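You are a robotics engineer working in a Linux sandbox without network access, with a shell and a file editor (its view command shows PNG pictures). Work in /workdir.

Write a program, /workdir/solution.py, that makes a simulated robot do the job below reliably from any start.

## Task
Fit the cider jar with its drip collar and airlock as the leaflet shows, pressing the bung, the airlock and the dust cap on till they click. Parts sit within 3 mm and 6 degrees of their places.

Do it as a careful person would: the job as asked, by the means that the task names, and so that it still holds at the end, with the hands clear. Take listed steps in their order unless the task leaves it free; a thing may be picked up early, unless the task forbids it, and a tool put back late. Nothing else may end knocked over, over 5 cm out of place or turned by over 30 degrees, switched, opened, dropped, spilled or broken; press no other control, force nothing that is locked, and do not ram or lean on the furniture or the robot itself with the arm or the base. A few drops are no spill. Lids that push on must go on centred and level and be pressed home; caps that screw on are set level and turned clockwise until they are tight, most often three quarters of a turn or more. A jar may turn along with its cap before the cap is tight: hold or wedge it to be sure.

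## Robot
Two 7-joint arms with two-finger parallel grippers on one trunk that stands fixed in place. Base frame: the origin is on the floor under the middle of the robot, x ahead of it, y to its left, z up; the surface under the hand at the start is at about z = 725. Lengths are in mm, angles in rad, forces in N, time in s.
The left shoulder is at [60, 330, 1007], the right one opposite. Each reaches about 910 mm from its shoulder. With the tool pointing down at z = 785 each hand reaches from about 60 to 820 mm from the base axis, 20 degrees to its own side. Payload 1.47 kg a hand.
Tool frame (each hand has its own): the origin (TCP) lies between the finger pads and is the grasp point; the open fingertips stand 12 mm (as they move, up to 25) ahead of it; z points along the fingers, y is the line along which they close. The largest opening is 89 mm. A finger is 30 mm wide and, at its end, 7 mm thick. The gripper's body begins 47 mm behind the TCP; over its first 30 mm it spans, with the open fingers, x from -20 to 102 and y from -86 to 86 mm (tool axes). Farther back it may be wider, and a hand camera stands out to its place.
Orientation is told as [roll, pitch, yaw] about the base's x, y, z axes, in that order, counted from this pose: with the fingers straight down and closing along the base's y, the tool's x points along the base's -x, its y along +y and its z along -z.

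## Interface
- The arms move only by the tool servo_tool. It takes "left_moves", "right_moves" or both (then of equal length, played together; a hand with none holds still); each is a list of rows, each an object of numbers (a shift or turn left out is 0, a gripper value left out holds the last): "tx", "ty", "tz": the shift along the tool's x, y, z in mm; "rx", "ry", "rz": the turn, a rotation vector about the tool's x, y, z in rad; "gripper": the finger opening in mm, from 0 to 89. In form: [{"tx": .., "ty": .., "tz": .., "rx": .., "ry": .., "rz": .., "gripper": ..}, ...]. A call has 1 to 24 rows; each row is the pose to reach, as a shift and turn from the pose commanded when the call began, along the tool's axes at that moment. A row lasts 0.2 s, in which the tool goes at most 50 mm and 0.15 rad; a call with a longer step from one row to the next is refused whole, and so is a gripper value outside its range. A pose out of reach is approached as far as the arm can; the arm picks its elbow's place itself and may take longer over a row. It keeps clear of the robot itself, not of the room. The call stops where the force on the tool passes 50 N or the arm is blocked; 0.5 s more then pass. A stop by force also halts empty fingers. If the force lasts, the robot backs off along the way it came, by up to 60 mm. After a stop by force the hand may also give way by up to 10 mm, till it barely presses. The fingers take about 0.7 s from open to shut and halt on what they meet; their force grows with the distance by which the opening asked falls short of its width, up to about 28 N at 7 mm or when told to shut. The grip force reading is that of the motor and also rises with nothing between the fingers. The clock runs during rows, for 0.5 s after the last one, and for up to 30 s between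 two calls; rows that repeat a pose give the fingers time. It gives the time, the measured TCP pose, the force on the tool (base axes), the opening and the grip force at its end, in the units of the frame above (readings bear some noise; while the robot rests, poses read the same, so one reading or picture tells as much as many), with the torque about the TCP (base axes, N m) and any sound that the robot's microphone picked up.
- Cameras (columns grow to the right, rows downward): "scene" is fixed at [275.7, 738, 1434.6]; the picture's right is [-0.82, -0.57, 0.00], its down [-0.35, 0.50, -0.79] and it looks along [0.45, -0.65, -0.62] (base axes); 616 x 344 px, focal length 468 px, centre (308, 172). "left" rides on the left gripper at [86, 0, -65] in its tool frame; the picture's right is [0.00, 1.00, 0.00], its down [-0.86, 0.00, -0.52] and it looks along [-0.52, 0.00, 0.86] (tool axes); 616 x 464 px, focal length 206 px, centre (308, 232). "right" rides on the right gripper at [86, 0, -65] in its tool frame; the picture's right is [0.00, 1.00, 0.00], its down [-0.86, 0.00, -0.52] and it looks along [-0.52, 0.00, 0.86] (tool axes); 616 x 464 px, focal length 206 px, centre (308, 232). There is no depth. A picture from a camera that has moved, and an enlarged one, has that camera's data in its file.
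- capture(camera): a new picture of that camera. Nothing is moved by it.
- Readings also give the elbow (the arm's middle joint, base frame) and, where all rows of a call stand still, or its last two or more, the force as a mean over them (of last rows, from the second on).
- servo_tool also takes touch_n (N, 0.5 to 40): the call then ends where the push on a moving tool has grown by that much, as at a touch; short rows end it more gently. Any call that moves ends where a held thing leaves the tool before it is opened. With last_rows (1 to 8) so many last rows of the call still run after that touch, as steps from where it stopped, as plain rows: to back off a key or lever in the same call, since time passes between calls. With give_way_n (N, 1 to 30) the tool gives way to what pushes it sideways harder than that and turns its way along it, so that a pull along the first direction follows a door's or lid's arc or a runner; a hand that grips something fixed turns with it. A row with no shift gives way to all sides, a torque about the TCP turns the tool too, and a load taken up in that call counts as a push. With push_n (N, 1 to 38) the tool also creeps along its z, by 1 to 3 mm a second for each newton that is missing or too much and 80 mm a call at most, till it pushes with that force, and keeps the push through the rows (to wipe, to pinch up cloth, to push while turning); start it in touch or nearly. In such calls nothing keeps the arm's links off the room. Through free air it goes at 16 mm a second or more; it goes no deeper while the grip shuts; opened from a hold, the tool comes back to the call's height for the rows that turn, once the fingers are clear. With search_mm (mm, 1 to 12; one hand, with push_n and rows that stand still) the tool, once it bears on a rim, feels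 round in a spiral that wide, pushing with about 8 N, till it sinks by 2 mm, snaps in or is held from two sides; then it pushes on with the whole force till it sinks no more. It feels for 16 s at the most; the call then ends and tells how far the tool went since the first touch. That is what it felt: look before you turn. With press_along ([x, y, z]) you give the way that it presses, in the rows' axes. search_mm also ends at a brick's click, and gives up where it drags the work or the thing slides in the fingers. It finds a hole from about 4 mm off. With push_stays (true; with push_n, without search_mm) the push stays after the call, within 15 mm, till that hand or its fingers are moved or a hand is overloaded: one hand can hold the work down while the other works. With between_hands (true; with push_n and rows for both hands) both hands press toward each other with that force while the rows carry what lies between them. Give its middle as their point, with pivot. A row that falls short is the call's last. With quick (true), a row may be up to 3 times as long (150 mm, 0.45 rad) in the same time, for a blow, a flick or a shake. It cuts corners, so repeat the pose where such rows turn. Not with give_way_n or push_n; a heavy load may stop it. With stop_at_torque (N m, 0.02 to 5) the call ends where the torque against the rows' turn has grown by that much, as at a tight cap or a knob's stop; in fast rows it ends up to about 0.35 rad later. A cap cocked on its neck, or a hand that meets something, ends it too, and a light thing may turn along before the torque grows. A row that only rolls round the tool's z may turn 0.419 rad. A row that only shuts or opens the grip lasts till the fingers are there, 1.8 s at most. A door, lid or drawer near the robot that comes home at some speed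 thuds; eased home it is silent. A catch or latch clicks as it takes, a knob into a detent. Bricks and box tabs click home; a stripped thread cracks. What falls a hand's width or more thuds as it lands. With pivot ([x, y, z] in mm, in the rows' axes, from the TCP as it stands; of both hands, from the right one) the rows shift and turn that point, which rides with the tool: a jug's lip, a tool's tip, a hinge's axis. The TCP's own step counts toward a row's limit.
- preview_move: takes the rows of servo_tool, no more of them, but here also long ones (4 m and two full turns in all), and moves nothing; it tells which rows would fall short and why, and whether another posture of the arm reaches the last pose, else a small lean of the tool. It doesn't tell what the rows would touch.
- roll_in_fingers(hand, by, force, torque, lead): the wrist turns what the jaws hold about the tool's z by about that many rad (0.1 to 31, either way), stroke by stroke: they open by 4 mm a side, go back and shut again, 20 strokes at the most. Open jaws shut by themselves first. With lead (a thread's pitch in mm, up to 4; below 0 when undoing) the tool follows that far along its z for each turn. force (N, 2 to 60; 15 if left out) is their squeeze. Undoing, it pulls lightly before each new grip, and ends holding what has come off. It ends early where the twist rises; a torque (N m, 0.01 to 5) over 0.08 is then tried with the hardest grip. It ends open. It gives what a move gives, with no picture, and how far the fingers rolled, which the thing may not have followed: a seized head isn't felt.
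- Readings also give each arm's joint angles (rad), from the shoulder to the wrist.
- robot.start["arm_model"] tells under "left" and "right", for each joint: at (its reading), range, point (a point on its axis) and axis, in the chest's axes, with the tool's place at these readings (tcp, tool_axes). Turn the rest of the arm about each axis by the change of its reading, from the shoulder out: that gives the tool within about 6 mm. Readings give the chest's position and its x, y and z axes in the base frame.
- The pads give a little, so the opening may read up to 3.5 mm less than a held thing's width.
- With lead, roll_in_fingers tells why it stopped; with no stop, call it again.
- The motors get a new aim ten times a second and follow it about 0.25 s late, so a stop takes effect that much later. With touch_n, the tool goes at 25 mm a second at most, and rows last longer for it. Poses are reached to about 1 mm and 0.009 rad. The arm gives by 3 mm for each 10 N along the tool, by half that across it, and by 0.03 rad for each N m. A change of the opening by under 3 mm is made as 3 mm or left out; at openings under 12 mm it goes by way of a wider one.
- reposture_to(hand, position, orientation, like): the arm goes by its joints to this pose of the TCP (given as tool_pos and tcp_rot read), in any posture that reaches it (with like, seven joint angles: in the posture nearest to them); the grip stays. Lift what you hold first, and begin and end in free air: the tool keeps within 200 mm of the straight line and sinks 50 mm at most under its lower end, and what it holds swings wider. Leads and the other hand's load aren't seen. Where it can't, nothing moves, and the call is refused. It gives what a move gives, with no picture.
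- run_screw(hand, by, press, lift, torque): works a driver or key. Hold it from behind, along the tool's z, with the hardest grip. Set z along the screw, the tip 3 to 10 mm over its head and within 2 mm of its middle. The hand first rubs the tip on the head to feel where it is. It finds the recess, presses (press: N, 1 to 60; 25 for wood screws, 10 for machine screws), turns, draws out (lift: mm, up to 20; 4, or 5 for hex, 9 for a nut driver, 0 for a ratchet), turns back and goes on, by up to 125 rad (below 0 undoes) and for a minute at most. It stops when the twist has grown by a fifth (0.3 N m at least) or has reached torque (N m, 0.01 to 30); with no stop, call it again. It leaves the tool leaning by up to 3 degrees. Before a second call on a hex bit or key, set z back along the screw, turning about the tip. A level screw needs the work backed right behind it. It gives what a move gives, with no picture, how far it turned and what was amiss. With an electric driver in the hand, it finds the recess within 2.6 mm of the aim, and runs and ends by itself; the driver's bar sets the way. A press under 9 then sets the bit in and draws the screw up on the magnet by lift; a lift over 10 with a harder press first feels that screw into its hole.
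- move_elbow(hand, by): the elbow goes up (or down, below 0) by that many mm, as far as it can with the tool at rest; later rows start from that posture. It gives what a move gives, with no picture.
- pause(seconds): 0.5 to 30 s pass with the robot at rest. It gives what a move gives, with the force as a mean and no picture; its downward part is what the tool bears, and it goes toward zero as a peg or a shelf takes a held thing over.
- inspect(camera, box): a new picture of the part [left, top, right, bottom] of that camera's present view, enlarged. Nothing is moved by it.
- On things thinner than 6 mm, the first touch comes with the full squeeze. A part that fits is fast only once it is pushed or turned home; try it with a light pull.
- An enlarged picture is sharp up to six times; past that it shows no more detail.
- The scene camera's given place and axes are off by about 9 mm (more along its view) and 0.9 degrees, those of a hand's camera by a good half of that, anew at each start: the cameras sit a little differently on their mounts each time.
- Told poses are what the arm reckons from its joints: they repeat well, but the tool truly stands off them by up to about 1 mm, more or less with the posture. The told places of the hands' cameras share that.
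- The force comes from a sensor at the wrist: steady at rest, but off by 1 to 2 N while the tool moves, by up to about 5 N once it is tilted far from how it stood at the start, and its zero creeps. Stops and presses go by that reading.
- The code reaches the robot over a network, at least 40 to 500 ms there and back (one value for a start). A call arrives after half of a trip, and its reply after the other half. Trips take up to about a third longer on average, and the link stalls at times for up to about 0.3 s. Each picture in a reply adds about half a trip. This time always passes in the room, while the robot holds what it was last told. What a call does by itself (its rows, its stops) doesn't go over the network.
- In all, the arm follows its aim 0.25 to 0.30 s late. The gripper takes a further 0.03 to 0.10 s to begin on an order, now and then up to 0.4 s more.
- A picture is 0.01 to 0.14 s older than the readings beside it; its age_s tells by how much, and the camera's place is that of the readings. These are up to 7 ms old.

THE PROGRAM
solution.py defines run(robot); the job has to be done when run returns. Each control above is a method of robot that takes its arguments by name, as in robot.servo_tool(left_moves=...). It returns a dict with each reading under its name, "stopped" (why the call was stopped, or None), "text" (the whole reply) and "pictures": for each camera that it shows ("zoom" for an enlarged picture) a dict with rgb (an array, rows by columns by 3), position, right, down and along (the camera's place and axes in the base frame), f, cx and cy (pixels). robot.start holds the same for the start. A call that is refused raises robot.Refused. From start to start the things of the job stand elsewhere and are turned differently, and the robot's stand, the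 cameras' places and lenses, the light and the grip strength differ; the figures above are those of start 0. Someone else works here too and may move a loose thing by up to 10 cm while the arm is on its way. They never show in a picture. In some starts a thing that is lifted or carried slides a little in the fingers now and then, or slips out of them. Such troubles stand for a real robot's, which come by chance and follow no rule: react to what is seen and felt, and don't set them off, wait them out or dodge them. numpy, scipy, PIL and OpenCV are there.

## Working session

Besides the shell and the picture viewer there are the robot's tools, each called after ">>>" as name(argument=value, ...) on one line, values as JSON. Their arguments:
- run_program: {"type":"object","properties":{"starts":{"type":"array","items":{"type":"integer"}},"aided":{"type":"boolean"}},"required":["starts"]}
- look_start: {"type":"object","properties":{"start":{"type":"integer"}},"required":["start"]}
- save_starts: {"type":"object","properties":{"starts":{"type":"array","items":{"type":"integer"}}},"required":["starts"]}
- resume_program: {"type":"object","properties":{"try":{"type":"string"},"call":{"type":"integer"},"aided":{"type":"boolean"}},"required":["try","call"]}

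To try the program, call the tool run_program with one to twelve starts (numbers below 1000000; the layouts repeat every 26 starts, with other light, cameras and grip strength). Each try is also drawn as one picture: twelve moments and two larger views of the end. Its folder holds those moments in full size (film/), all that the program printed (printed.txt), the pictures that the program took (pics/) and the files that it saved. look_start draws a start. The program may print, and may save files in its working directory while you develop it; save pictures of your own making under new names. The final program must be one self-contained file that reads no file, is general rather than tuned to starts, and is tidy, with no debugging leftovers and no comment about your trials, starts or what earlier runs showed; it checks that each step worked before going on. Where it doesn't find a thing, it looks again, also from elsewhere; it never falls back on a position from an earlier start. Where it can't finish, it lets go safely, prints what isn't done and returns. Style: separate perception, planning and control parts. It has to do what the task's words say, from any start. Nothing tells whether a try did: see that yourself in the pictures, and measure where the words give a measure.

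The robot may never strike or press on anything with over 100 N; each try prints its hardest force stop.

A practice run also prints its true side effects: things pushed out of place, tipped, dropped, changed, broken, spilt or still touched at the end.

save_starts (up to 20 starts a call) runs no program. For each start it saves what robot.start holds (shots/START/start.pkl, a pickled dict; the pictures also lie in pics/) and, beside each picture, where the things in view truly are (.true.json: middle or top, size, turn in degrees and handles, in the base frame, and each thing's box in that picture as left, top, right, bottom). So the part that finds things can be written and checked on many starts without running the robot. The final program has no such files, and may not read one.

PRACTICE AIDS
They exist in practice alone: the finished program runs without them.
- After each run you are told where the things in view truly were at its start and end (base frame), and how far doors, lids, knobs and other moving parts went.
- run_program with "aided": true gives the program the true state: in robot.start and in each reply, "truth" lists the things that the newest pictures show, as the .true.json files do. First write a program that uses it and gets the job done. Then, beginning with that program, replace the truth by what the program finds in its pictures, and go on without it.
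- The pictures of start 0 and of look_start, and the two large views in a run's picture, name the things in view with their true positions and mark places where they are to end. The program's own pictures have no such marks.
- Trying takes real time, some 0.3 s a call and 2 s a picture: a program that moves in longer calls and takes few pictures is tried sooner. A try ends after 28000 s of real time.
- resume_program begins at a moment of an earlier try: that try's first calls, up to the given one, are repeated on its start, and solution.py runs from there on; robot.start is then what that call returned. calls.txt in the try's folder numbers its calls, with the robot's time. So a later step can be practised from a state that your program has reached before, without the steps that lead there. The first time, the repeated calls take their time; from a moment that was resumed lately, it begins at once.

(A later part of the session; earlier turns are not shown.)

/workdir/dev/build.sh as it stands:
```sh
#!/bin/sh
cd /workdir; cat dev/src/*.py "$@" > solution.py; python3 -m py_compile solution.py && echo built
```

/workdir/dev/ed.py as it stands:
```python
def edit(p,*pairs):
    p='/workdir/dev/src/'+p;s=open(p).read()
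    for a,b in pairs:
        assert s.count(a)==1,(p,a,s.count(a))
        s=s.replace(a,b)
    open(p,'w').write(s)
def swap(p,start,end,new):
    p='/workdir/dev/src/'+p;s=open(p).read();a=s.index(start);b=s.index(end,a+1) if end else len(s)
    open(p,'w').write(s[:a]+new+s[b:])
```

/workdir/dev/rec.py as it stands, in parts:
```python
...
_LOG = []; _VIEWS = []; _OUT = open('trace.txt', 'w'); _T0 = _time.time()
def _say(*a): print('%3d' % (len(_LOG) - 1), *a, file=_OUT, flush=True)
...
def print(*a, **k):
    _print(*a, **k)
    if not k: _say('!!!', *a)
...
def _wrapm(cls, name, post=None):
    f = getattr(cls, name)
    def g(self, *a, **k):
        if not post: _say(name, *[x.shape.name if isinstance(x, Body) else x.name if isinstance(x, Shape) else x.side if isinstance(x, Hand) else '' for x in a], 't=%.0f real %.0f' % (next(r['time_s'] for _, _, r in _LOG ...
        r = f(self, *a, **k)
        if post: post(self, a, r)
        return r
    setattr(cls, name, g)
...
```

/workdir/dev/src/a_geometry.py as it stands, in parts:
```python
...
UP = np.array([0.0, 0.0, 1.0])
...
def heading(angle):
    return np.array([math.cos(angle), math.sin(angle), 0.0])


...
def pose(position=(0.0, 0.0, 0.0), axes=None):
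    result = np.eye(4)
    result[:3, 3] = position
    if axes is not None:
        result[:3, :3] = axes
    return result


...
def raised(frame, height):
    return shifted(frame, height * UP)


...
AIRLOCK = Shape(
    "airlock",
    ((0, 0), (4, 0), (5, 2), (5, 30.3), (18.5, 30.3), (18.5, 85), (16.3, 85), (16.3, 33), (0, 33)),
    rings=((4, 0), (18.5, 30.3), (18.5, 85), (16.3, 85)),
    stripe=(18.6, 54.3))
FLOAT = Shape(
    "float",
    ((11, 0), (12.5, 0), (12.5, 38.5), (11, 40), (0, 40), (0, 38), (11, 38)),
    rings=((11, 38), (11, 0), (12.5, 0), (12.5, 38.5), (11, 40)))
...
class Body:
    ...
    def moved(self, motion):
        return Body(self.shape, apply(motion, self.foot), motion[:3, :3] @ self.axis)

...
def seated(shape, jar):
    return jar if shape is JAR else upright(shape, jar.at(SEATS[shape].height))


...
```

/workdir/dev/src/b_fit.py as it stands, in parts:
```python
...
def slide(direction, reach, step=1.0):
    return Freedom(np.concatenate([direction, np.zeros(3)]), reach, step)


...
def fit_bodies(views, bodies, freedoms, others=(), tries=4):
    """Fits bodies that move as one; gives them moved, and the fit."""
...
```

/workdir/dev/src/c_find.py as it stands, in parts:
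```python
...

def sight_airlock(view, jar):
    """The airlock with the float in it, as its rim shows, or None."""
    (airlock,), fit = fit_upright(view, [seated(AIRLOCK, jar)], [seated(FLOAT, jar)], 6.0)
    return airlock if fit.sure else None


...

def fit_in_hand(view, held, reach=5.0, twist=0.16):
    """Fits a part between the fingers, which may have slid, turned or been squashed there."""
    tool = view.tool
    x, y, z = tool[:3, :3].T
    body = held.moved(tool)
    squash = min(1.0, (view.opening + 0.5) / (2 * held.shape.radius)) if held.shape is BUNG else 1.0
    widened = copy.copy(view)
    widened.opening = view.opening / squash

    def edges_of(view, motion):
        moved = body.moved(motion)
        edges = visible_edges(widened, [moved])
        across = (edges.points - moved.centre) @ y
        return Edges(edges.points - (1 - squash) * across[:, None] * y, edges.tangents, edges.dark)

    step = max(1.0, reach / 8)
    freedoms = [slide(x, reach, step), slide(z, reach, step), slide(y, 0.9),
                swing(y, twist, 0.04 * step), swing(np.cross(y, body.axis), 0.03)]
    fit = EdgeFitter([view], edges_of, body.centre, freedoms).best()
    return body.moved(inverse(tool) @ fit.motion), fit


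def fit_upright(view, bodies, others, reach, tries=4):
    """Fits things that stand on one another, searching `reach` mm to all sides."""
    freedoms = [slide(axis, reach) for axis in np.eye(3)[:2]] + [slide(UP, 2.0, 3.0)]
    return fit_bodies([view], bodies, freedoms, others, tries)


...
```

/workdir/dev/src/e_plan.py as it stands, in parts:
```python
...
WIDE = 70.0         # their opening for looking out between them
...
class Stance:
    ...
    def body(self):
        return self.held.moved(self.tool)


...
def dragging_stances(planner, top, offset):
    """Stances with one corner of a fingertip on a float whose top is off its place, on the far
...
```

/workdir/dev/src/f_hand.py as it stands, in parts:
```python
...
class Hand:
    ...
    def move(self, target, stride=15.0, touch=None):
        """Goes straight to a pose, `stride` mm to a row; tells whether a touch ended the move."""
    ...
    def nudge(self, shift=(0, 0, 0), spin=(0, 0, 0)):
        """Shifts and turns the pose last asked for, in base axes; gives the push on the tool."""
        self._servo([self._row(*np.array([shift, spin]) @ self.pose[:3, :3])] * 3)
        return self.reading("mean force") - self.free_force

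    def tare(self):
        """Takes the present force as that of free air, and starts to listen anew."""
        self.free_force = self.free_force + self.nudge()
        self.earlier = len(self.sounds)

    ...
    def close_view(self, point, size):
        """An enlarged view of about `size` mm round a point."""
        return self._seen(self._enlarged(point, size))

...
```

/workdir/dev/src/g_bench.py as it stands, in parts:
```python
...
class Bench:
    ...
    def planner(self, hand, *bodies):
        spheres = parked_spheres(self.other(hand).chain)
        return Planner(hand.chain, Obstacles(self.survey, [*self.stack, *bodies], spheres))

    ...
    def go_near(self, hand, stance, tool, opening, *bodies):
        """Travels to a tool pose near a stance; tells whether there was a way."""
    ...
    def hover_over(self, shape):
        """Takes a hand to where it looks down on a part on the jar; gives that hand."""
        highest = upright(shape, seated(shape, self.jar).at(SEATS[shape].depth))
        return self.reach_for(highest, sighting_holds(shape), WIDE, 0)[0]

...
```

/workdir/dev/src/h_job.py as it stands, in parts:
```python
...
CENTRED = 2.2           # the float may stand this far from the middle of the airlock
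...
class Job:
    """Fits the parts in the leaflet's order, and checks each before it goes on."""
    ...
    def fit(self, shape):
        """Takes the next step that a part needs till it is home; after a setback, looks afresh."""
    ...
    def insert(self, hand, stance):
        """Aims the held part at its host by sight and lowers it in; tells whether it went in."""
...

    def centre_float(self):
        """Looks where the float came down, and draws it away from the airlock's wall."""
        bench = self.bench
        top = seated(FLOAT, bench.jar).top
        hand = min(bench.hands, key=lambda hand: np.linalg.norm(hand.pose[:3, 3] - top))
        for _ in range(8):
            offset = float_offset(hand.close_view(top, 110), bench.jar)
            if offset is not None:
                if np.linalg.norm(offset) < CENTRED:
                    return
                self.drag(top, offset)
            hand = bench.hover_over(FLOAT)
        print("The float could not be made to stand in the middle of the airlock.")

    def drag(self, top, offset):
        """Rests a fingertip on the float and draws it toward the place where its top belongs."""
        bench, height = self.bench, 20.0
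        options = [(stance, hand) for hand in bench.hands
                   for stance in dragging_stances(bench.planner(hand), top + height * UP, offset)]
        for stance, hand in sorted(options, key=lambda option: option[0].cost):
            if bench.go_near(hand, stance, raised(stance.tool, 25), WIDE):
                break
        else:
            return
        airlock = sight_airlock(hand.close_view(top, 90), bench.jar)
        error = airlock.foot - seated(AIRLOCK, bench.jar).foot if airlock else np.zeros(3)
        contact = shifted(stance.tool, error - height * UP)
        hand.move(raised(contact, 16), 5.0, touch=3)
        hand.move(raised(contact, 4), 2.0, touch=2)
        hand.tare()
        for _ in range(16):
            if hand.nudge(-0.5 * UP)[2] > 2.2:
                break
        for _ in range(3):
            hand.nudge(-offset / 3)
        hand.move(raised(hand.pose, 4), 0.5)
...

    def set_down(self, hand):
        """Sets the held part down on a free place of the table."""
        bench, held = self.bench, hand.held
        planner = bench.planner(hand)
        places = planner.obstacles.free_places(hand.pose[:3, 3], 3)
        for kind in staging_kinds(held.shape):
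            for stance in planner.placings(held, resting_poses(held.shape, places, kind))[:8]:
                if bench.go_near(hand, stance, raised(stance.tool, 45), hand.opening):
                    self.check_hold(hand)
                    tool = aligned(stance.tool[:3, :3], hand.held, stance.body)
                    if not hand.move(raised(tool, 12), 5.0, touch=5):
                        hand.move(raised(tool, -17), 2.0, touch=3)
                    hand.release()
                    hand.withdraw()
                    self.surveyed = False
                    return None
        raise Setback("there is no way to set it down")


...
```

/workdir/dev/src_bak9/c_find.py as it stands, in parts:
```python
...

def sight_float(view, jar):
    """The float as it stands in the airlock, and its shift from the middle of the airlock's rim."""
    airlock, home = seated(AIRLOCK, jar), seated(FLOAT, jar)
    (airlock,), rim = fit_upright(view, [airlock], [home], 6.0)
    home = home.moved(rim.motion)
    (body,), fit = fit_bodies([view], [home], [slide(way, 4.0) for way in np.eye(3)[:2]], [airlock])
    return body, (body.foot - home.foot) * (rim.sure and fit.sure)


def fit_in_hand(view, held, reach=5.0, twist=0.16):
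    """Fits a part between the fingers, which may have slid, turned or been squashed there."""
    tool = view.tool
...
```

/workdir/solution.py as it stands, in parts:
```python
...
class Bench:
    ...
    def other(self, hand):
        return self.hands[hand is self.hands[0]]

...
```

```bash
cd /workdir; cat > /tmp/e1.py <<'EOF'
import sys; sys.path.insert(0,'/workdir/dev')
from ed import *
swap('c_find.py','def sight_airlock','def fit_in_hand','''def sight_float(view, jar):
    """Where the float's top belongs, going by the airlock's rim, and how far it is off from
    there; None if the view doesn't show that."""
    airlock, home = seated(AIRLOCK, jar), seated(FLOAT, jar)
    (airlock,), rim = fit_upright(view, [airlock], [home], 6.0)
    home = home.moved(rim.motion)
    (body,), fit = fit_bodies([view], [home], [slide(way, 4.0) for way in np.eye(3)[:2]], [airlock])
    return (home.top, body.top - home.top) if rim.sure and fit.sure else None


''')
swap('h_job.py','    def centre_float','    def set_down','''    def centre_float(self):
        """Looks where the float came down, and draws it away from the airlock's wall."""
        bench = self.bench
        top = seated(FLOAT, bench.jar).top
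        hand = min(bench.hands, key=lambda hand: np.linalg.norm(hand.pose[:3, 3] - top))
        for _ in range(6):
            seen = sight_float(hand.close_view(top, 110), bench.jar)
            if seen:
                top, offset = seen
                if np.linalg.norm(offset) < CENTRED:
                    return
                self.drag(top, offset)
            hand = bench.hover_over(FLOAT)
        print("float: it was not seen to stand in the middle of the airlock")

    def drag(self, top, offset):
        """Rests a fingertip on the float and draws it to the place where its top belongs."""
        bench = self.bench
        options = [(stance, hand) for hand in bench.hands
                   for stance in dragging_stances(bench.planner(hand), top + 20 * UP, offset)]
        for stance, hand in sorted(options, key=lambda option: option[0].cost):
            if bench.go_near(hand, stance, raised(stance.tool, 25), WIDE):
                hand.move(raised(stance.tool, -4), 5.0, touch=3)
                hand.move(raised(stance.tool, -16), 2.0, touch=2)
                hand.tare()
                for _ in range(16):
                    if hand.nudge(-0.5 * UP)[2] > 2.2:
                        break
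                for _ in range(3):
                    hand.nudge(-offset / 3)
                hand.move(raised(hand.pose, 4), 0.5)
                hand.move(raised(hand.pose, 40), 5.0)
                return

''')
EOF
python3 /tmp/e1.py
cat > dev/s_off.py <<'EOF'


# scenario: shift the float off-centre on purpose, then let the job centre it
def _tr():
    for _, _, r in _LOG[::-1]:
        T = {t['name']: t for t in r.get('truth', [])}
        if 'float' in T: return T['float']['centre'], T['float'].get('tilt'), T.get('airlock', {}).get('centre')
_fo = sight_float
def sight_float(*a):
    r = _fo(*a); _say('OFFSET', r, _tr()); return r
_wrapm(Job, 'drag')
_cf = Job.centre_float
def _cf2(self):
    b = self.bench; top = seated(FLOAT, b.jar).top
    rng = np.random.default_rng(len(_LOG))
    _cf(self)
    for k in range(_ROUNDS):
        way = heading(rng.uniform(0, 6.28)); _say('SPOIL toward', -way)
        self.drag(top, 5.0 * way); b.hover_over(FLOAT)
        _cf(self)
Job.centre_float = _cf2
EOF
echo '_ROUNDS = 3' > /tmp/n.py;  dev/build.sh dev/rec.py dev/s_off.py /tmp/n.py
```

```text
built
```

>>> run_program(starts=[7,15,20,25], aided=true)

```text
start 7: the program ran to its end; ended at 581 s after 419 calls; force stops 0; side effects: none; picture: runs/055_start7/film.png
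truly, at the start (base frame, mm): cider jar middle [569.0, -33.0, 807.0], turned -119.0 degrees; drip collar middle [559.0, 252.0, 733.0], turned -131.0 degrees; float middle [617.0, -190.0, 745.0], turned 29.0 degrees; bung middle [845.0, 188.0, 742.0], turned -130.0 degrees; airlock middle [651.0, 157.0, 743.0], turned -73.0 degrees; dust cap middle [835.0, -21.0, 732.0], turned 5.0 degrees
truly, at the end (base frame, mm): cider jar middle [569.0, -33.0, 807.0], turned -119.0 degrees; drip collar middle [569.0, -33.0, 871.0], turned -154.0 degrees; float middle [569.0, -33.0, 932.0], turned 52.0 degrees; bung middle [569.0, -33.0, 892.0], turned -152.0 degrees; airlock middle [569.0, -33.0, 922.0], turned 157.0 degrees; dust cap middle [569.0, -33.0, 960.0], turned 13.0 degrees
All parts are fitted.

start 15: the program ran to its end; ended at 761 s after 491 calls; force stops 0; side effects: none; picture: runs/055_start15/film.png
truly, at the start (base frame, mm): cider jar middle [729.0, 155.0, 807.0], turned -16.0 degrees; drip collar middle [572.0, 176.0, 733.0], turned -95.0 degrees; float middle [544.0, 106.0, 745.0], turned 118.0 degrees; bung middle [832.0, -73.0, 742.0], turned 59.0 degrees; airlock middle [585.0, -115.0, 743.0], turned 83.0 degrees; dust cap middle [606.0, -242.0, 732.0], turned -76.0 degrees
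truly, at the end (base frame, mm): cider jar middle [729.0, 155.0, 807.0], turned -16.0 degrees; drip collar middle [729.0, 155.0, 871.0], turned -61.0 degrees; float middle [728.0, 155.0, 932.0], turned 112.0 degrees; bung middle [729.0, 155.0, 892.0], turned 90.0 degrees; airlock middle [729.0, 155.0, 922.0], turned 160.0 degrees; dust cap middle [729.0, 155.0, 960.0], turned -42.0 degrees
float: it was not found
All parts are fitted.

start 20: the program ran to its end; ended at 803 s after 518 calls; force stops 0; side effects: none; picture: runs/055_start20/film.png
truly, at the start (base frame, mm): cider jar middle [723.0, 385.0, 807.0], turned -161.0 degrees; drip collar middle [477.0, 387.0, 733.0], turned 151.0 degrees; float middle [589.0, -118.0, 745.0], turned 20.0 degrees; bung middle [599.0, 176.0, 742.0], turned -52.0 degrees; airlock middle [449.0, -104.0, 743.0], turned -26.0 degrees; dust cap middle [592.0, -237.0, 732.0], turned 66.0 degrees; airlock holder middle [690.0, -90.0, 739.0], turned -90.0 degrees
truly, at the end (base frame, mm): cider jar middle [723.0, 385.0, 807.0], turned -161.0 degrees; drip collar middle [724.0, 386.0, 871.0], turned 148.0 degrees; float middle [723.0, 385.0, 932.0], turned 75.0 degrees; bung middle [723.0, 385.0, 892.0], turned -29.0 degrees; airlock middle [723.0, 385.0, 922.0], turned 179.0 degrees; dust cap middle [723.0, 385.0, 960.0], turned 113.0 degrees
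drip collar: it is not where it was
dust cap: it left the fingers
All parts are fitted.

start 25: the program ran to its end; ended at 674 s after 475 calls; force stops 0; side effects: none; picture: runs/055_start25/film.png
truly, at the start (base frame, mm): cider jar middle [472.0, 65.0, 807.0], turned -131.0 degrees; drip collar middle [593.0, 356.0, 733.0], turned 72.0 degrees; float middle [795.0, 105.0, 745.0], turned -164.0 degrees; bung middle [625.0, 142.0, 742.0], turned 119.0 degrees; airlock middle [656.0, 68.0, 743.0], turned -118.0 degrees; dust cap middle [452.0, -231.0, 732.0], turned 111.0 degrees
truly, at the end (base frame, mm): cider jar middle [473.0, 65.0, 807.0], turned -131.0 degrees; drip collar middle [473.0, 65.0, 871.0], turned 18.0 degrees; float middle [472.0, 64.0, 932.0], turned -175.0 degrees; bung middle [473.0, 65.0, 892.0], turned 86.0 degrees; airlock middle [473.0, 65.0, 922.0], turned 147.0 degrees; dust cap middle [473.0, 65.0, 960.0], turned 133.0 degrees
drip collar: it is not where it was
All parts are fitted.
```

```bash
cd /workdir; for d in runs/055*; do echo $d; grep -E "OFFSET|SPOIL|drag|!!!|<<" $d/trace.txt | sed -n '/OFFSET/,$p' | cut -c1-190; done
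```

```text
runs/055_start15
280 OFFSET (array([727.85, 155.59, 951.1 ]), array([0.54, 0.49, 0.  ])) ([729.0, 156.0, 932.0], 0, [729.0, 155.0, 922.0])
280 SPOIL toward [-1.    0.02 -0.  ]
280 drag   t=430 real 740
311 OFFSET (array([729.84, 153.67, 950.57]), array([-3.14,  0.28,  0.  ])) ([725.0, 155.0, 932.0], 0, [729.0, 155.0, 922.0])
311 drag   t=479 real 817
342 OFFSET (array([730.  , 153.68, 950.83]), array([-0.84, -0.07,  0.  ])) ([728.0, 155.0, 932.0], 0, [729.0, 155.0, 922.0])
342 SPOIL toward [ 0.14  0.99 -0.  ]
342 drag   t=529 real 894
373 OFFSET (array([729.65, 153.83, 950.54]), array([-0.76,  3.36,  0.  ])) ([728.0, 158.0, 932.0], 0, [729.0, 155.0, 922.0])
373 drag   t=577 real 983
395 OFFSET (array([729.76, 153.59, 950.5 ]), array([-0.5 ,  0.27,  0.  ])) ([728.0, 155.0, 932.0], 0, [729.0, 155.0, 922.0])
395 SPOIL toward [-0.12  0.99 -0.  ]
395 drag   t=610 real 1033
402     <<  stopped in row 7 (left hand): the force on the tool changed 
430 OFFSET (array([729.95, 153.52, 950.57]), array([-0.51,  0.15,  0.  ])) ([728.0, 155.0, 932.0], 0, [729.0, 155.0, 922.0])
471     <<  stopped in row 8 (right hand): the force on the tool changed
484     << snap 
491 !!! All parts are fitted.
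runs/055_start20
239 OFFSET (array([724.02, 384.65, 951.37]), array([-0.14,  0.16,  0.  ])) ([723.0, 386.0, 932.0], 0, [723.0, 385.0, 922.0])
239 SPOIL toward [-1.  -0.1 -0. ]
239 drag   t=365 real 620
271 OFFSET (array([723.99, 384.63, 951.72]), array([-3.12, -0.12,  0.  ])) ([720.0, 385.0, 932.0], 0, [723.0, 385.0, 922.0])
271 drag   t=417 real 691
301 OFFSET (array([723.79, 384.74, 951.95]), array([-0.77,  0.11,  0.  ])) ([722.0, 385.0, 932.0], 0, [723.0, 385.0, 922.0])
301 SPOIL toward [-0.04 -1.   -0.  ]
301 drag   t=464 real 769
330 OFFSET (array([723.78, 384.58, 951.77]), array([-0.68, -3.37,  0.  ])) ([723.0, 382.0, 932.0], 0, [723.0, 385.0, 922.0])
330 drag   t=510 real 841
356 OFFSET (array([723.67, 384.6 , 951.78]), array([ 0.19, -0.48,  0.  ])) ([723.0, 385.0, 932.0], 0, [723.0, 385.0, 922.0])
356 SPOIL toward [ 0.23  0.97 -0.  ]
356 drag   t=550 real 903
385 OFFSET (array([723.96, 384.53, 951.75]), array([1.04, 3.38, 0.  ])) ([724.0, 389.0, 932.0], 0, [723.0, 385.0, 922.0])
385 drag   t=594 real 971
413 OFFSET (array([723.75, 384.34, 951.92]), array([0.04, 0.07, 0.  ])) ([723.0, 385.0, 932.0], 0, [723.0, 385.0, 922.0])
428     <<  stopped in row 5 (left hand): the held thing left the tool; 
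428 !!! dust cap: it left the fingers
499     <<  stopped in row 8 (left hand): the force on the tool changed 
511     << snap 
518 !!! All parts are fitted.
runs/055_start25
245 OFFSET (array([472.69,  65.49, 951.83]), array([-0.51, -1.58,  0.  ])) ([472.0, 63.0, 932.0], 0, [473.0, 65.0, 922.0])
245 SPOIL toward [ 0.84 -0.55 -0.  ]
245 drag   t=332 real 578
274 OFFSET (array([472.81,  63.24, 949.86]), array([ 1.78, -2.92,  0.  ])) ([474.0, 62.0, 932.0], 0, [473.0, 65.0, 922.0])
274 drag   t=375 real 644
300 OFFSET (array([473.19,  63.5 , 950.23]), array([ 0.18, -0.49,  0.  ])) ([473.0, 64.0, 932.0], 0, [473.0, 65.0, 922.0])
300 SPOIL toward [ 0.98 -0.2  -0.  ]
300 drag   t=413 real 707
330 OFFSET (array([473.2 ,  63.25, 950.34]), array([ 3.23, -0.79,  0.  ])) ([476.0, 64.0, 932.0], 0, [473.0, 65.0, 922.0])
330 drag   t=460 real 784
364 OFFSET (array([472.51,  65.7 , 952.15]), array([-0.09, -0.01,  0.  ])) ([473.0, 64.0, 932.0], 0, [473.0, 65.0, 922.0])
364 SPOIL toward [-0.75 -0.66 -0.  ]
364 drag   t=513 real 873
392 OFFSET (array([473.18,  63.4 , 951.23]), array([-2.87, -1.98,  0.  ])) ([470.0, 63.0, 932.0], 0, [473.0, 65.0, 922.0])
392 drag   t=555 real 936
419 OFFSET (array([473.2 ,  63.49, 950.97]), array([-0.7 , -0.64,  0.  ])) ([472.0, 64.0, 932.0], 0, [473.0, 65.0, 922.0])
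461     <<  stopped in row 7 (right hand): the force on the tool changed
468     << snap 
475 !!! All parts are fitted.
runs/055_start7
185 OFFSET (array([569.18, -33.28, 951.07]), array([ 0.36, -0.27,  0.  ])) ([569.0, -33.0, 932.0], 0, [569.0, -33.0, 922.0])
185 SPOIL toward [-0.19 -0.98 -0.  ]
185 drag   t=238 real 433
215 OFFSET (array([569.42, -33.34, 951.11]), array([-0.28, -3.4 ,  0.  ])) ([569.0, -36.0, 932.0], 0, [569.0, -33.0, 922.0])
215 drag   t=284 real 506
245 OFFSET (array([569.05, -33.23, 951.15]), array([-0.44,  0.24,  0.  ])) ([569.0, -33.0, 932.0], 0, [569.0, -33.0, 922.0])
245 SPOIL toward [ 0.97  0.23 -0.  ]
245 drag   t=330 real 576
274 OFFSET (array([569.06, -33.31, 950.79]), array([3.06, 0.6 , 0.  ])) ([572.0, -32.0, 932.0], 0, [569.0, -33.0, 922.0])
274 drag   t=370 real 632
304 OFFSET (array([569.05, -33.23, 950.81]), array([-0.46,  0.57,  0.  ])) ([569.0, -32.0, 932.0], 0, [569.0, -33.0, 922.0])
304 SPOIL toward [ 0.64 -0.77 -0.  ]
304 drag   t=416 real 708
337 OFFSET (array([569.13, -33.35, 950.85]), array([ 2.2 , -2.54,  0.  ])) ([571.0, -35.0, 932.0], 0, [569.0, -33.0, 922.0])
337 drag   t=466 real 794
362 OFFSET (array([569.24, -33.08, 950.95]), array([-0.09,  0.12,  0.  ])) ([569.0, -33.0, 932.0], 0, [569.0, -33.0, 922.0])
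404     <<  stopped in row 8 (right hand): the force on the tool changed
412     << snap 
419 !!! All parts are fitted.
```

```bash
cd /workdir; grep -v nudge runs/055_start15/trace.txt | sed -n '/find_on_table float/,/OFFSET/p' | cut -c1-190; grep -B6 -A3 "not where" runs/055_start2[05]/trace.txt | cut -c1-200; sed -n '/^395/,/^430/p' runs/055_start15/trace.txt | cut -c1-160
```

```text
167 find_on_table float t=243 real 419
172     recognise_part float [527.02 122.6  737.5 ] [-0.17  0.99  0.  ] sup 0.13 n 120 ev -38  ERR [ 14.02 -30.4   -7.5 ] 1.0s
177     recognise_part float [1006.78 -420.12  737.5 ] [0.61 0.8  0.  ] sup 0.35 n 172 ev -17  ERR [ 493.78 -573.12   -7.5 ] 1.8s
182     recognise_part float [543.2 145.4 737.5] [-0.96  0.29  0.  ] sup 0.21 n 135 ev -32  ERR [30.2 -7.6 -7.5] 0.9s
185     recognise_part float [935.16 491.78 737.5 ] [-0.01 -1.    0.  ] sup 0.34 n 137 ev -15  ERR [422.16 338.78  -7.5 ] 1.8s
187     recognise_part float [537.9  129.39 737.5 ] [0.58 0.81 0.  ] sup 0.12 n 136 ev -45  ERR [ 24.9  -23.61  -7.5 ] 1.0s
192     recognise_part float [1000.61 -408.83  737.5 ] [-0.85 -0.52  0.  ] sup 0.22 n 115 ev -27  ERR [ 487.61 -561.83   -7.5 ] 1.3s
197     recognise_part float [550.41 156.57 737.5 ] [-0.29 -0.96  0.  ] sup 0.14 n 113 ev -35  ERR [37.41  3.57 -7.5 ] 1.4s
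200     recognise_part float [935.21 507.08 737.5 ] [-0.98 -0.21  0.  ] sup 0.26 n 145 ev -28  ERR [422.21 354.08  -7.5 ] 2.2s
201     recognise_part float [533.24 119.89 737.5 ] [-0.97 -0.22  0.  ] sup 0.09 n 113 ev -41  ERR [ 20.24 -33.11  -7.5 ] 1.6s
204     recognise_part float [1005.91 -415.76  737.5 ] [0.94 0.35 0.  ] sup 0.43 n 173 ev -3  ERR [ 492.91 -568.76   -7.5 ] 2.0s
209     recognise_part float [546.72 149.52 737.5 ] [ 0.98 -0.2   0.  ] sup 0.44 n 172 ev -2  ERR [33.72 -3.48 -7.5 ] 1.9s
214     recognise_part float [939.09 493.65 737.5 ] [-0.04 -1.    0.  ] sup 0.49 n 150 ev 5  ERR [426.09 340.65  -7.5 ] 2.1s
214 find_on_jar float t=330 real 564
217       grip right 70.0 -> 69.6 0.1
220     recognise_on_jar float [715.61 143.62 994.94] [ 0. -0.  1.] sup 0.68 n 148 ev 33  ERR [202.61  -9.38 249.94] 1.6s
220 !!! float: it was not found
220 back_off t=343 real 581
220 look_round t=343 real 581
224       grip left 70.0 -> 69.6 0.1
248     recognise_jar cider jar [729.85 153.63 807.5 ] [0. 0. 1.] sup 0.69 n 438 ev 106  ERR [ 0.85 -1.37  0.5 ] 0.9s
248 find_on_table float t=383 real 647
253     recognise_part float [512.2  153.56 745.  ] [0. 0. 1.] sup 0.91 n 150 ev 69  ERR [-0.8   0.56  0.  ] 1.0s
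253 fetch float t=391 real 659
254       grip left 39.0 -> 38.4 0.0
256 pick left  t=398 real 670
257     refit_resting float [512.1  153.59 745.03] [-0.  0.  1.] sup 0.94 n 151 ev 73  ERR [-0.9   0.59  0.03] 0.1s
257     refit_resting float [512.19 153.55 743.89] [ 0. -0. -1.] sup 0.73 n 162 ev 46  ERR [-0.81  0.55 -1.11] 0.1s
259     refit_resting float [512.13 153.91 744.77] [-0.  0.  1.] sup 0.84 n 151 ev 59  ERR [-0.87  0.91 -0.23] 0.1s
261       grip left 16.0 -> 24.8 23.1
263     fit_in_hand float [512.12 153.02 814.71] [0.   0.01 1.  ] sup 0.89 n 126 ev 56 shift [-0.23  0.42  0.4 ] turn 0.6 ERR [-0.88  1.02 -0.29] 0.1s
263 deliver left t=408 real 687
267     fit_in_hand float [ 705.55  164.14 1008.07] [ 0.04 -0.02  1.  ] sup 0.89 n 124 ev 55 shift [-0.42 -0.09 -1.54] turn 2.3 ERR [-0.45  0.14 -0.93] 0.1s
267 insert left  t=413 real 703
268     fit_upright airlock [727.98 155.59 921.1 ] [0. 0. 1.] sup 0.76 n 239 ev 75  ERR [-1.02  0.59 -0.9 ] 0.1s
270     fit_in_hand float [727.88 155.68 994.68] [-0. -0.  1.] sup 0.89 n 125 ev 55 shift [-0.01 -0.02  0.01] turn 0.0 ERR [-1.12  0.68 -0.32] 0.1s
270     fit_upright airlock [728.   155.53 921.5 ] [0. 0. 1.] sup 0.80 n 186 ev 65  ERR [-1.    0.53 -0.5 ] 0.1s
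272     fit_in_hand float [728.03 155.66 990.65] [-0.    0.01  1.  ] sup 0.88 n 125 ev 54 shift [-0.07  0.01  0.08] turn 0.0 ERR [-0.97  0.66 -0.35] 0.1s
272     fit_upright airlock [728.17 155.71 921.86] [0. 0. 1.] sup 0.80 n 179 ev 62  ERR [-0.83  0.71 -0.14] 0.1s
273 lower left  t=420 real 721
276       grip left 28.0 -> 28.0 0.0
277       grip left 39.0 -> 38.7 0.2
278 find_on_jar float left t=430 real 737
279     recognise_on_jar float [728.14 156.15 931.6 ] [ 0.03 -0.01  1.  ] sup 0.77 n 118 ev 38  ERR [-0.86  0.15 -0.4 ] 0.1s
280     fit_upright airlock [727.85 155.59 921.1 ] [0. 0. 1.] sup 0.84 n 245 ev 94  ERR [-1.15  0.59 -0.9 ] 0.1s
280 OFFSET (array([727.85, 155.59, 951.1 ]), array([0.54, 0.49, 0.  ])) ([729.0, 156.0, 932.0], 0, [729.0, 155.0, 922.0])
runs/055_start20/trace.txt- 50     recognise_part drip collar [478.57 385.59 733.  ] [0. 0. 1.] sup 0.79 n 396 ev 134  ERR [ 1.57 -1.41  0.  ] 1.2s
runs/055_start20/trace.txt- 50 fetch drip collar t=69 real 98
runs/055_start20/trace.txt- 51       grip left 72.0 -> 72.8 0.1
runs/055_start20/trace.txt- 52 pick left  t=75 real 105
runs/055_start20/trace.txt- 53     refit_resting drip collar [477.01 385.74 732.51] [0. 0. 1.] sup 0.73 n 394 ev 111  ERR [ 0.01 -1.26 -0.49] 0.2s
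runs/055_start20/trace.txt- 55     refit_resting drip collar [478.39 389.02 732.77] [0. 0. 1.] sup 0.03 n 393 ev -163  ERR [ 67.39 -21.98  -0.23] 0.1s
runs/055_start20/trace.txt: 55 !!! drip collar: it is not where it was
runs/055_start20/trace.txt- 55 back_off t=81 real 114
runs/055_start20/trace.txt- 56 look_round t=83 real 115
runs/055_start20/trace.txt- 84     recognise_jar cider jar [724.67 384.82 807.5 ] [0. 0. 1.] sup 0.78 n 257 ev 85  ERR [ 1.67 -0.18  0.5 ] 0.4s
--
runs/055_start25/trace.txt- 49     recognise_part drip collar [593.97 357.05 733.  ] [0. 0. 1.] sup 0.92 n 397 ev 185  ERR [0.97 1.05 0.  ] 1.2s
runs/055_start25/trace.txt- 49 fetch drip collar t=61 real 92
runs/055_start25/trace.txt- 50       grip left 72.0 -> 72.9 0.0
runs/055_start25/trace.txt- 52 pick left  t=68 real 100
runs/055_start25/trace.txt- 53     refit_resting drip collar [592.55 357.26 732.51] [-0.  0.  1.] sup 0.75 n 396 ev 117  ERR [-0.45  1.26 -0.49] 0.1s
runs/055_start25/trace.txt- 55     refit_resting drip collar [590.94 360.19 733.31] [-0.  0.  1.] sup 0.00 n 393 ev -175  ERR [ 56.94 -51.81   0.31] 0.1s
runs/055_start25/trace.txt: 55 !!! drip collar: it is not where it was
runs/055_start25/trace.txt- 55 back_off t=72 real 106
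runs/055_start25/trace.txt- 56 look_round t=74 real 108
runs/055_start25/trace.txt- 84     recognise_jar cider jar [473.36  65.62 807.5 ] [0. 0. 1.] sup 0.95 n 261 ev 130  ERR [1.36 0.62 0.5 ] 0.4s
395     fit_upright airlock [729.76 153.59 920.5 ] [0. 0. 1.] sup 0.81 n 240 ev 85  ERR [ 0.76 -1.41 -1.5 ] 0.1s
395 OFFSET (array([729.76, 153.59, 950.5 ]), array([-0.5 ,  0.27,  0.  ])) ([728.0, 155.0, 932.0], 0, [729.0, 155.0, 922.0])
395 SPOIL toward [-0.12  0.99 -0.  ]
395 drag   t=610 real 1033
398       grip left 70.0 -> 70.1 0.0
402     <<  stopped in row 7 (left hand): the force on the tool changed 
403       nudge [0. 0. 0.]  at [ 732.  119. 1001.] F [-0.3   0.68  0.21]
404       nudge [-0.  -0.  -0.5]  at [ 732.   119.1 1001. ] F [ 0.05 -0.35  0.34]
405       nudge [-0.  -0.  -0.5]  at [ 732.   119.4 1000.1] F [ 0.06 -0.06  1.04]
406       nudge [-0.  -0.  -0.5]  at [ 732.   119.3 1000. ] F [0.12 0.31 0.58]
407       nudge [-0.  -0.  -0.5]  at [732.2 119.1 999.8] F [-0.8   0.97  1.88]
408       nudge [-0.  -0.  -0.5]  at [732.4 119.2 999.1] F [-0.18  1.49  0.92]
409       nudge [-0.  -0.  -0.5]  at [732.1 119.5 998.2] F [-0.05  1.08  0.98]
410       nudge [-0.  -0.  -0.5]  at [732.1 119.6 998. ] F [-0.06  0.64  0.52]
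411       nudge [-0.  -0.  -0.5]  at [732.1 119.2 997.6] F [0.26 1.72 1.27]
412       nudge [-0.  -0.  -0.5]  at [732.1 119.1 997.4] F [0.55 2.11 1.49]
413       nudge [-0.  -0.  -0.5]  at [732.1 119.3 996.7] F [-0.25  2.23  1.62]
414       nudge [-0.  -0.  -0.5]  at [732.  119.5 996. ] F [-0.04  1.32  1.09]
415       nudge [-0.  -0.  -0.5]  at [732.4 119.2 995. ] F [-0.33  1.16  0.8 ]
416       nudge [-0.  -0.  -0.5]  at [732.4 119.2 995. ] F [-0.18  1.62  0.73]
417       nudge [-0.  -0.  -0.5]  at [732.4 119.2 995. ] F [-0.09  1.7   0.73]
418       nudge [-0.  -0.  -0.5]  at [732.3 119.1 995. ] F [0.18 2.21 1.3 ]
419       nudge [-0.  -0.  -0.5]  at [732.3 119.1 995. ] F [0.23 2.18 1.31]
420       nudge [-0.2   1.65 -0.  ]  at [731.7 119.8 992.7] F [0.04 0.29 0.06]
421       nudge [-0.2   1.65 -0.  ]  at [731.8 122.2 993.3] F [ 0.12 -0.39 -0.03]
422       nudge [-0.2   1.65 -0.  ]  at [732.  123.7 993. ] F [ 0.21 -0.48 -0.24]
427       grip right 70.0 -> 69.6 0.0
430     fit_upright airlock [729.95 153.52 920.57] [0. 0. 1.] sup 0.81 n 241 ev 86  ERR [ 0.95 -1.48 -1.43] 0.1s
```

```bash
cd /workdir; cat > /tmp/e1.py <<'EOF'
import sys; sys.path.insert(0,'/workdir/dev')
from ed import *
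swap('h_job.py','    def centre_float','    def set_down','''    def centre_float(self):
        """Looks where the float came down, and draws it away from the airlock's wall."""
        bench = self.bench
        top = seated(FLOAT, bench.jar).top
        hand = min(bench.hands, key=lambda hand: np.linalg.norm(hand.pose[:3, 3] - top))
        for _ in range(6):
            seen = sight_float(hand.close_view(top, 110), bench.jar)
            if seen:
                top, offset = seen
                if np.linalg.norm(offset) < CENTRED:
                    return
                if not self.drag(hand, top, offset):
                    self.drag(bench.other(hand), top, offset)
            hand = bench.hover_over(FLOAT)
        print("float: it was not seen to stand in the middle of the airlock")

    def drag(self, hand, top, offset):
        """Rests a fingertip on the float and draws it to the place where its top belongs; tells
        whether the hand got at it."""
        for stance in dragging_stances(self.bench.planner(hand), top + 20 * UP, offset):
            if self.bench.go_near(hand, stance, raised(stance.tool, 25), WIDE):
                break
        else:
            return False
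        hand.move(raised(stance.tool, -4), 5.0, touch=3)
        hand.move(raised(stance.tool, -16), 2.0, touch=2)
        hand.tare()
        for _ in range(16):
            if np.linalg.norm(hand.nudge(-0.5 * UP)) > 2.2:
                break
        for _ in range(3):
            hand.nudge(-offset / 3)
        hand.move(raised(hand.pose, 4), 0.5)
        hand.move(raised(hand.pose, 40), 5.0)
        return True

''')
EOF
python3 /tmp/e1.py; dev/build.sh; awk 'length>100' solution.py; python3 -m pyflakes solution.py 2>&1 | head; wc -l solution.py; cat dev/src/c_find.py | sed -n 1,190p
```

```text
built
python3.13: No module named pyflakes
2191 solution.py
# ======================================================================================
# Perception: finding the things on the table
# ======================================================================================

COLOURS = {     # ranges of hue (degrees), saturation and lightness, all counted from the table's
    JAR: ((40, 58), (0.55, 1.4), (-0.9, 0.7)),
    COLLAR: ((10, 46), (0.14, 0.80), (-2.0, -0.2)),
    BUNG: ((22, 42), (0.80, 2.0), (-0.9, 0.7)),
    AIRLOCK: ((-180, 180), (0.0, 0.32), (0.18, 1.1)),
    FLOAT: ((62, 90), (0.70, 2.5), (-0.8, 0.8)),
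    CAP: ((-8, 21), (0.70, 2.0), (-1.0, 0.6)),
}
LEAST_SUPPORT = {JAR: 0.45, COLLAR: 0.6, BUNG: 0.6, AIRLOCK: 0.45, FLOAT: 0.64, CAP: 0.6}
CELL = 5.0
GRID = np.stack(np.meshgrid(np.arange(200, 1151, CELL), np.arange(-750, 901, CELL),
                            indexing="ij"), -1)
MIDDLE = GRID[50:110]       # the band of the table that is neither near nor far
TALLEST = 1005.0


def on_level(points, height):
    return np.concatenate([points, np.full_like(points[..., :1], height)], -1)


def in_grid(image, points):
    """The values of a map of the table under some points."""
    index = np.clip((points[..., :2] - GRID[0, 0]) / CELL + 0.5, 0, np.subtract(image.shape[:2], 1))
    return image[index[..., 0].astype(int), index[..., 1].astype(int)]


def disc(radius):
    size = 2 * int(radius / CELL + 0.5) + 1
    return cv2.getStructuringElement(cv2.MORPH_ELLIPSE, (size, size))


def opened(mask, kernel):
    """A mask without its parts that are thinner than a kernel."""
    return cv2.morphologyEx(mask.astype(np.uint8), cv2.MORPH_OPEN, kernel).astype(bool)


def tints(view):
    """Red over green and green over blue, as logarithms, and the lightness."""
    logs = np.log(cv2.GaussianBlur(view.rgb.astype(np.float32), (0, 0), 0.7) + 4)
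    return -np.diff(logs), logs.mean(-1)


def table_tint(view):
    """The table's colour, from a view of the space in front of the robot."""
    pixels = view.project(on_level(MIDDLE[:, 90:210].reshape(-1, 2), TABLE))
    samples = view.look_up(tints(view)[0], pixels[view.shows(pixels)])[::8]
    neighbours = np.linalg.norm(samples[:, None] - samples, axis=-1) < 0.06
    return np.median(samples[neighbours[neighbours.sum(1).argmax()]], axis=0)


def hue_and_saturation(tint):
    red, green = np.moveaxis(tint, -1, 0)
    return np.degrees(np.arctan2(green, red)), np.hypot(red, green)


def has_colour(shape, channels, slack=(0.0, 0.0, 0.0)):
    return np.all([(low - more <= values) & (values <= high + more)
                   for values, (low, high), more in zip(channels, COLOURS[shape], slack)], axis=0)


def colour_share(view, table, body, others):
    """The share of a body's visible surface that has its colour, if paled by glare."""
    corners = np.array(body.shape.profile, float)
    middles = (corners + np.roll(corners, 1, axis=0)) / 2
    points = np.vstack([body.circle(r, z, 30)[0] for r, z in middles if r > 0])
    points = points[in_sight(view, points, [body, *others])]
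    if not len(points):
        return 0.0
    tint = view.look_up(tints(view)[0], view.project(points)) - table
    slack = 4.0, 0.35 * COLOURS[body.shape][1][0]
    return has_colour(body.shape, hue_and_saturation(tint), slack).mean()


class Colours:
    """Sorts the pixels of a view from above by their colour."""

    def __init__(self, view, table):
        self.view = view
        self.scale = view.scale(view.onto_level(view.centre, TABLE))
        tint, light = tints(view)
        self.hue, self.saturation = hue_and_saturation(tint - table)
        plain = (self.saturation < 0.12).astype(np.float32)
        small = [cv2.GaussianBlur(cv2.resize(image, None, fx=1 / 8, fy=1 / 8,
                                             interpolation=cv2.INTER_AREA), (0, 0), 7 * self.scale)
                 for image in (plain * light, plain)]
        self.light = light - cv2.resize(small[0] / (small[1] + 1e-9), tuple(view.size))
        bare = (self.saturation < 0.14) & (self.light < 0.18) & (self.light > -0.75)
        self.table = self._patches(opened(bare, np.ones((5, 5))), 2500, np.inf)

    def _patches(self, mask, least, most):
        """A mask's connected patches within a range of areas, in square mm of the table."""
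        _, labels, stats, _ = cv2.connectedComponentsWithStats(mask.astype(np.uint8))
        areas = stats[:, cv2.CC_STAT_AREA] / self.scale ** 2
        return ((areas > least) & (areas < most))[labels] & (labels > 0)

    def of(self, shape):
        """The pixels that have a thing's colour, in patches of about its size."""
        mask = has_colour(shape, (self.hue, self.saturation, self.light))
        if shape is AIRLOCK:        # greener than white paper
            mask &= (self.hue > 54) & (self.hue < 130) & (self.saturation > 0.05)
        if shape in (COLLAR, AIRLOCK):
            mask &= cv2.dilate(self.saturation, np.ones((7, 7))) < 0.85
        area = shape.radius * (math.pi * shape.radius + shape.height)
        return self._patches(mask, 0.04 * area, (8 if shape is JAR else 2.2) * area)

    def mapped(self, mask, points):
        """A mask's values where some points fall in the picture."""
        pixels = self.view.project(points)
        return self.view.look_up(mask, pixels) & self.view.shows(pixels, 2)


class Survey:
    """What several views from above tell: where the table is bare, how high anything that
    covers it can be, and where the things of the job may be."""

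    def __init__(self, sortings):
        self.sortings = sortings
        bare = np.any([colours.mapped(colours.table, on_level(GRID, TABLE))
                       for colours in sortings], axis=0)
        wide = opened(bare, disc(45))
        self.low, self.high = GRID[wide].min(0), GRID[wide].max(0)
        self.bare = bare & self._over_table(GRID)
        self.heights = np.where(self.bare, TABLE, TALLEST)
        for height in np.arange(TABLE + 10, TALLEST, 10):
            unknown = self.heights == TALLEST
            free = self._seen_through(GRID[unknown], height)
            self.heights[unknown] = np.where(free, height, TALLEST)
        self.places = {JAR: self._places_of(JAR, [])}

    def spot(self, shapes, stack):
        """Notes the likely places of some loose parts, leaving out what the jar covers."""
        self.places.update({shape: self._places_of(shape, stack) for shape in shapes})
        for shape in shapes:
            for place in self.places[shape][:1]:
                self._level_off(shape, place, stack)

    def _level_off(self, shape, place, stack):
        """Gives the map a part's own height: views overstate it, and see through the airlock."""
        distance = np.linalg.norm(GRID - place[:2], axis=-1)
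        height = TABLE + min(shape.height, 40.0) + 5
        self.heights[(distance < shape.radius + 12) & (self.heights > height)] = height
        if shape is AIRLOCK:
            glassy = self.bare & (self._votes(shape, 18.0, stack) > 0)
            self.heights[(distance < 70) & glassy] = height

    def clear(self, body):
        """Takes a thing whose pose is known off the map, with the slivers that it leaves there."""
        distance = body.distance(on_level(GRID, min(body.centre[2], TABLE + 40)))
        _, labels = cv2.connectedComponents((self.heights > TABLE).astype(np.uint8))
        patch = np.isin(labels, labels[(distance < 12) & (labels > 0)])
        reach = math.hypot(body.shape.radius, body.shape.height / 2) + 18
        alone = not (patch & (np.linalg.norm(GRID - body.centre[:2], axis=-1) > reach)).any()
        self.heights[(distance < 12) | (patch & alone)] = TABLE
        self.heights[(distance < 25) & ~opened(self.heights > TABLE, disc(CELL))] = TABLE

    def best_views(self, shape, point, stack):
        """The views by number, those with the nearest and clearest sight of a thing first."""
        ring = upright(shape, point).circle(32.0, 0.0, 16)[0]

        def drawback(colours):
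            view = colours.view
            clear = (colours.mapped(colours.table | colours.of(shape), ring)
                     & view.shows(view.project(ring), 20) & in_sight(view, ring, stack))
            return np.linalg.norm(point - view.eye) - 500 * clear.mean()

        return np.argsort([drawback(colours) for colours in self.sortings])

    def _over_table(self, points):
        return ((points[..., :2] >= self.low) & (points[..., :2] <= self.high)).all(-1)

    def _seen_through(self, places, height):
        points = on_level(places, height)
        return np.any([colours.mapped(colours.table, points) & self._over_table(
            colours.view.onto_level(colours.view.project(points), TABLE))
            for colours in self.sortings], axis=0)

    def _votes(self, shape, height, stack):
        """How many views show a thing's colour over each cell."""
        points, votes = on_level(GRID, TABLE + height), 0.0
        for colours in self.sortings:
            shown = colours.mapped(colours.of(shape), points)
            shown[shown] = ~hidden_by_bodies(points[shown], colours.view.eye, stack)
            votes = votes + shown
        return votes

    def _places_of(self, shape, stack):
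```

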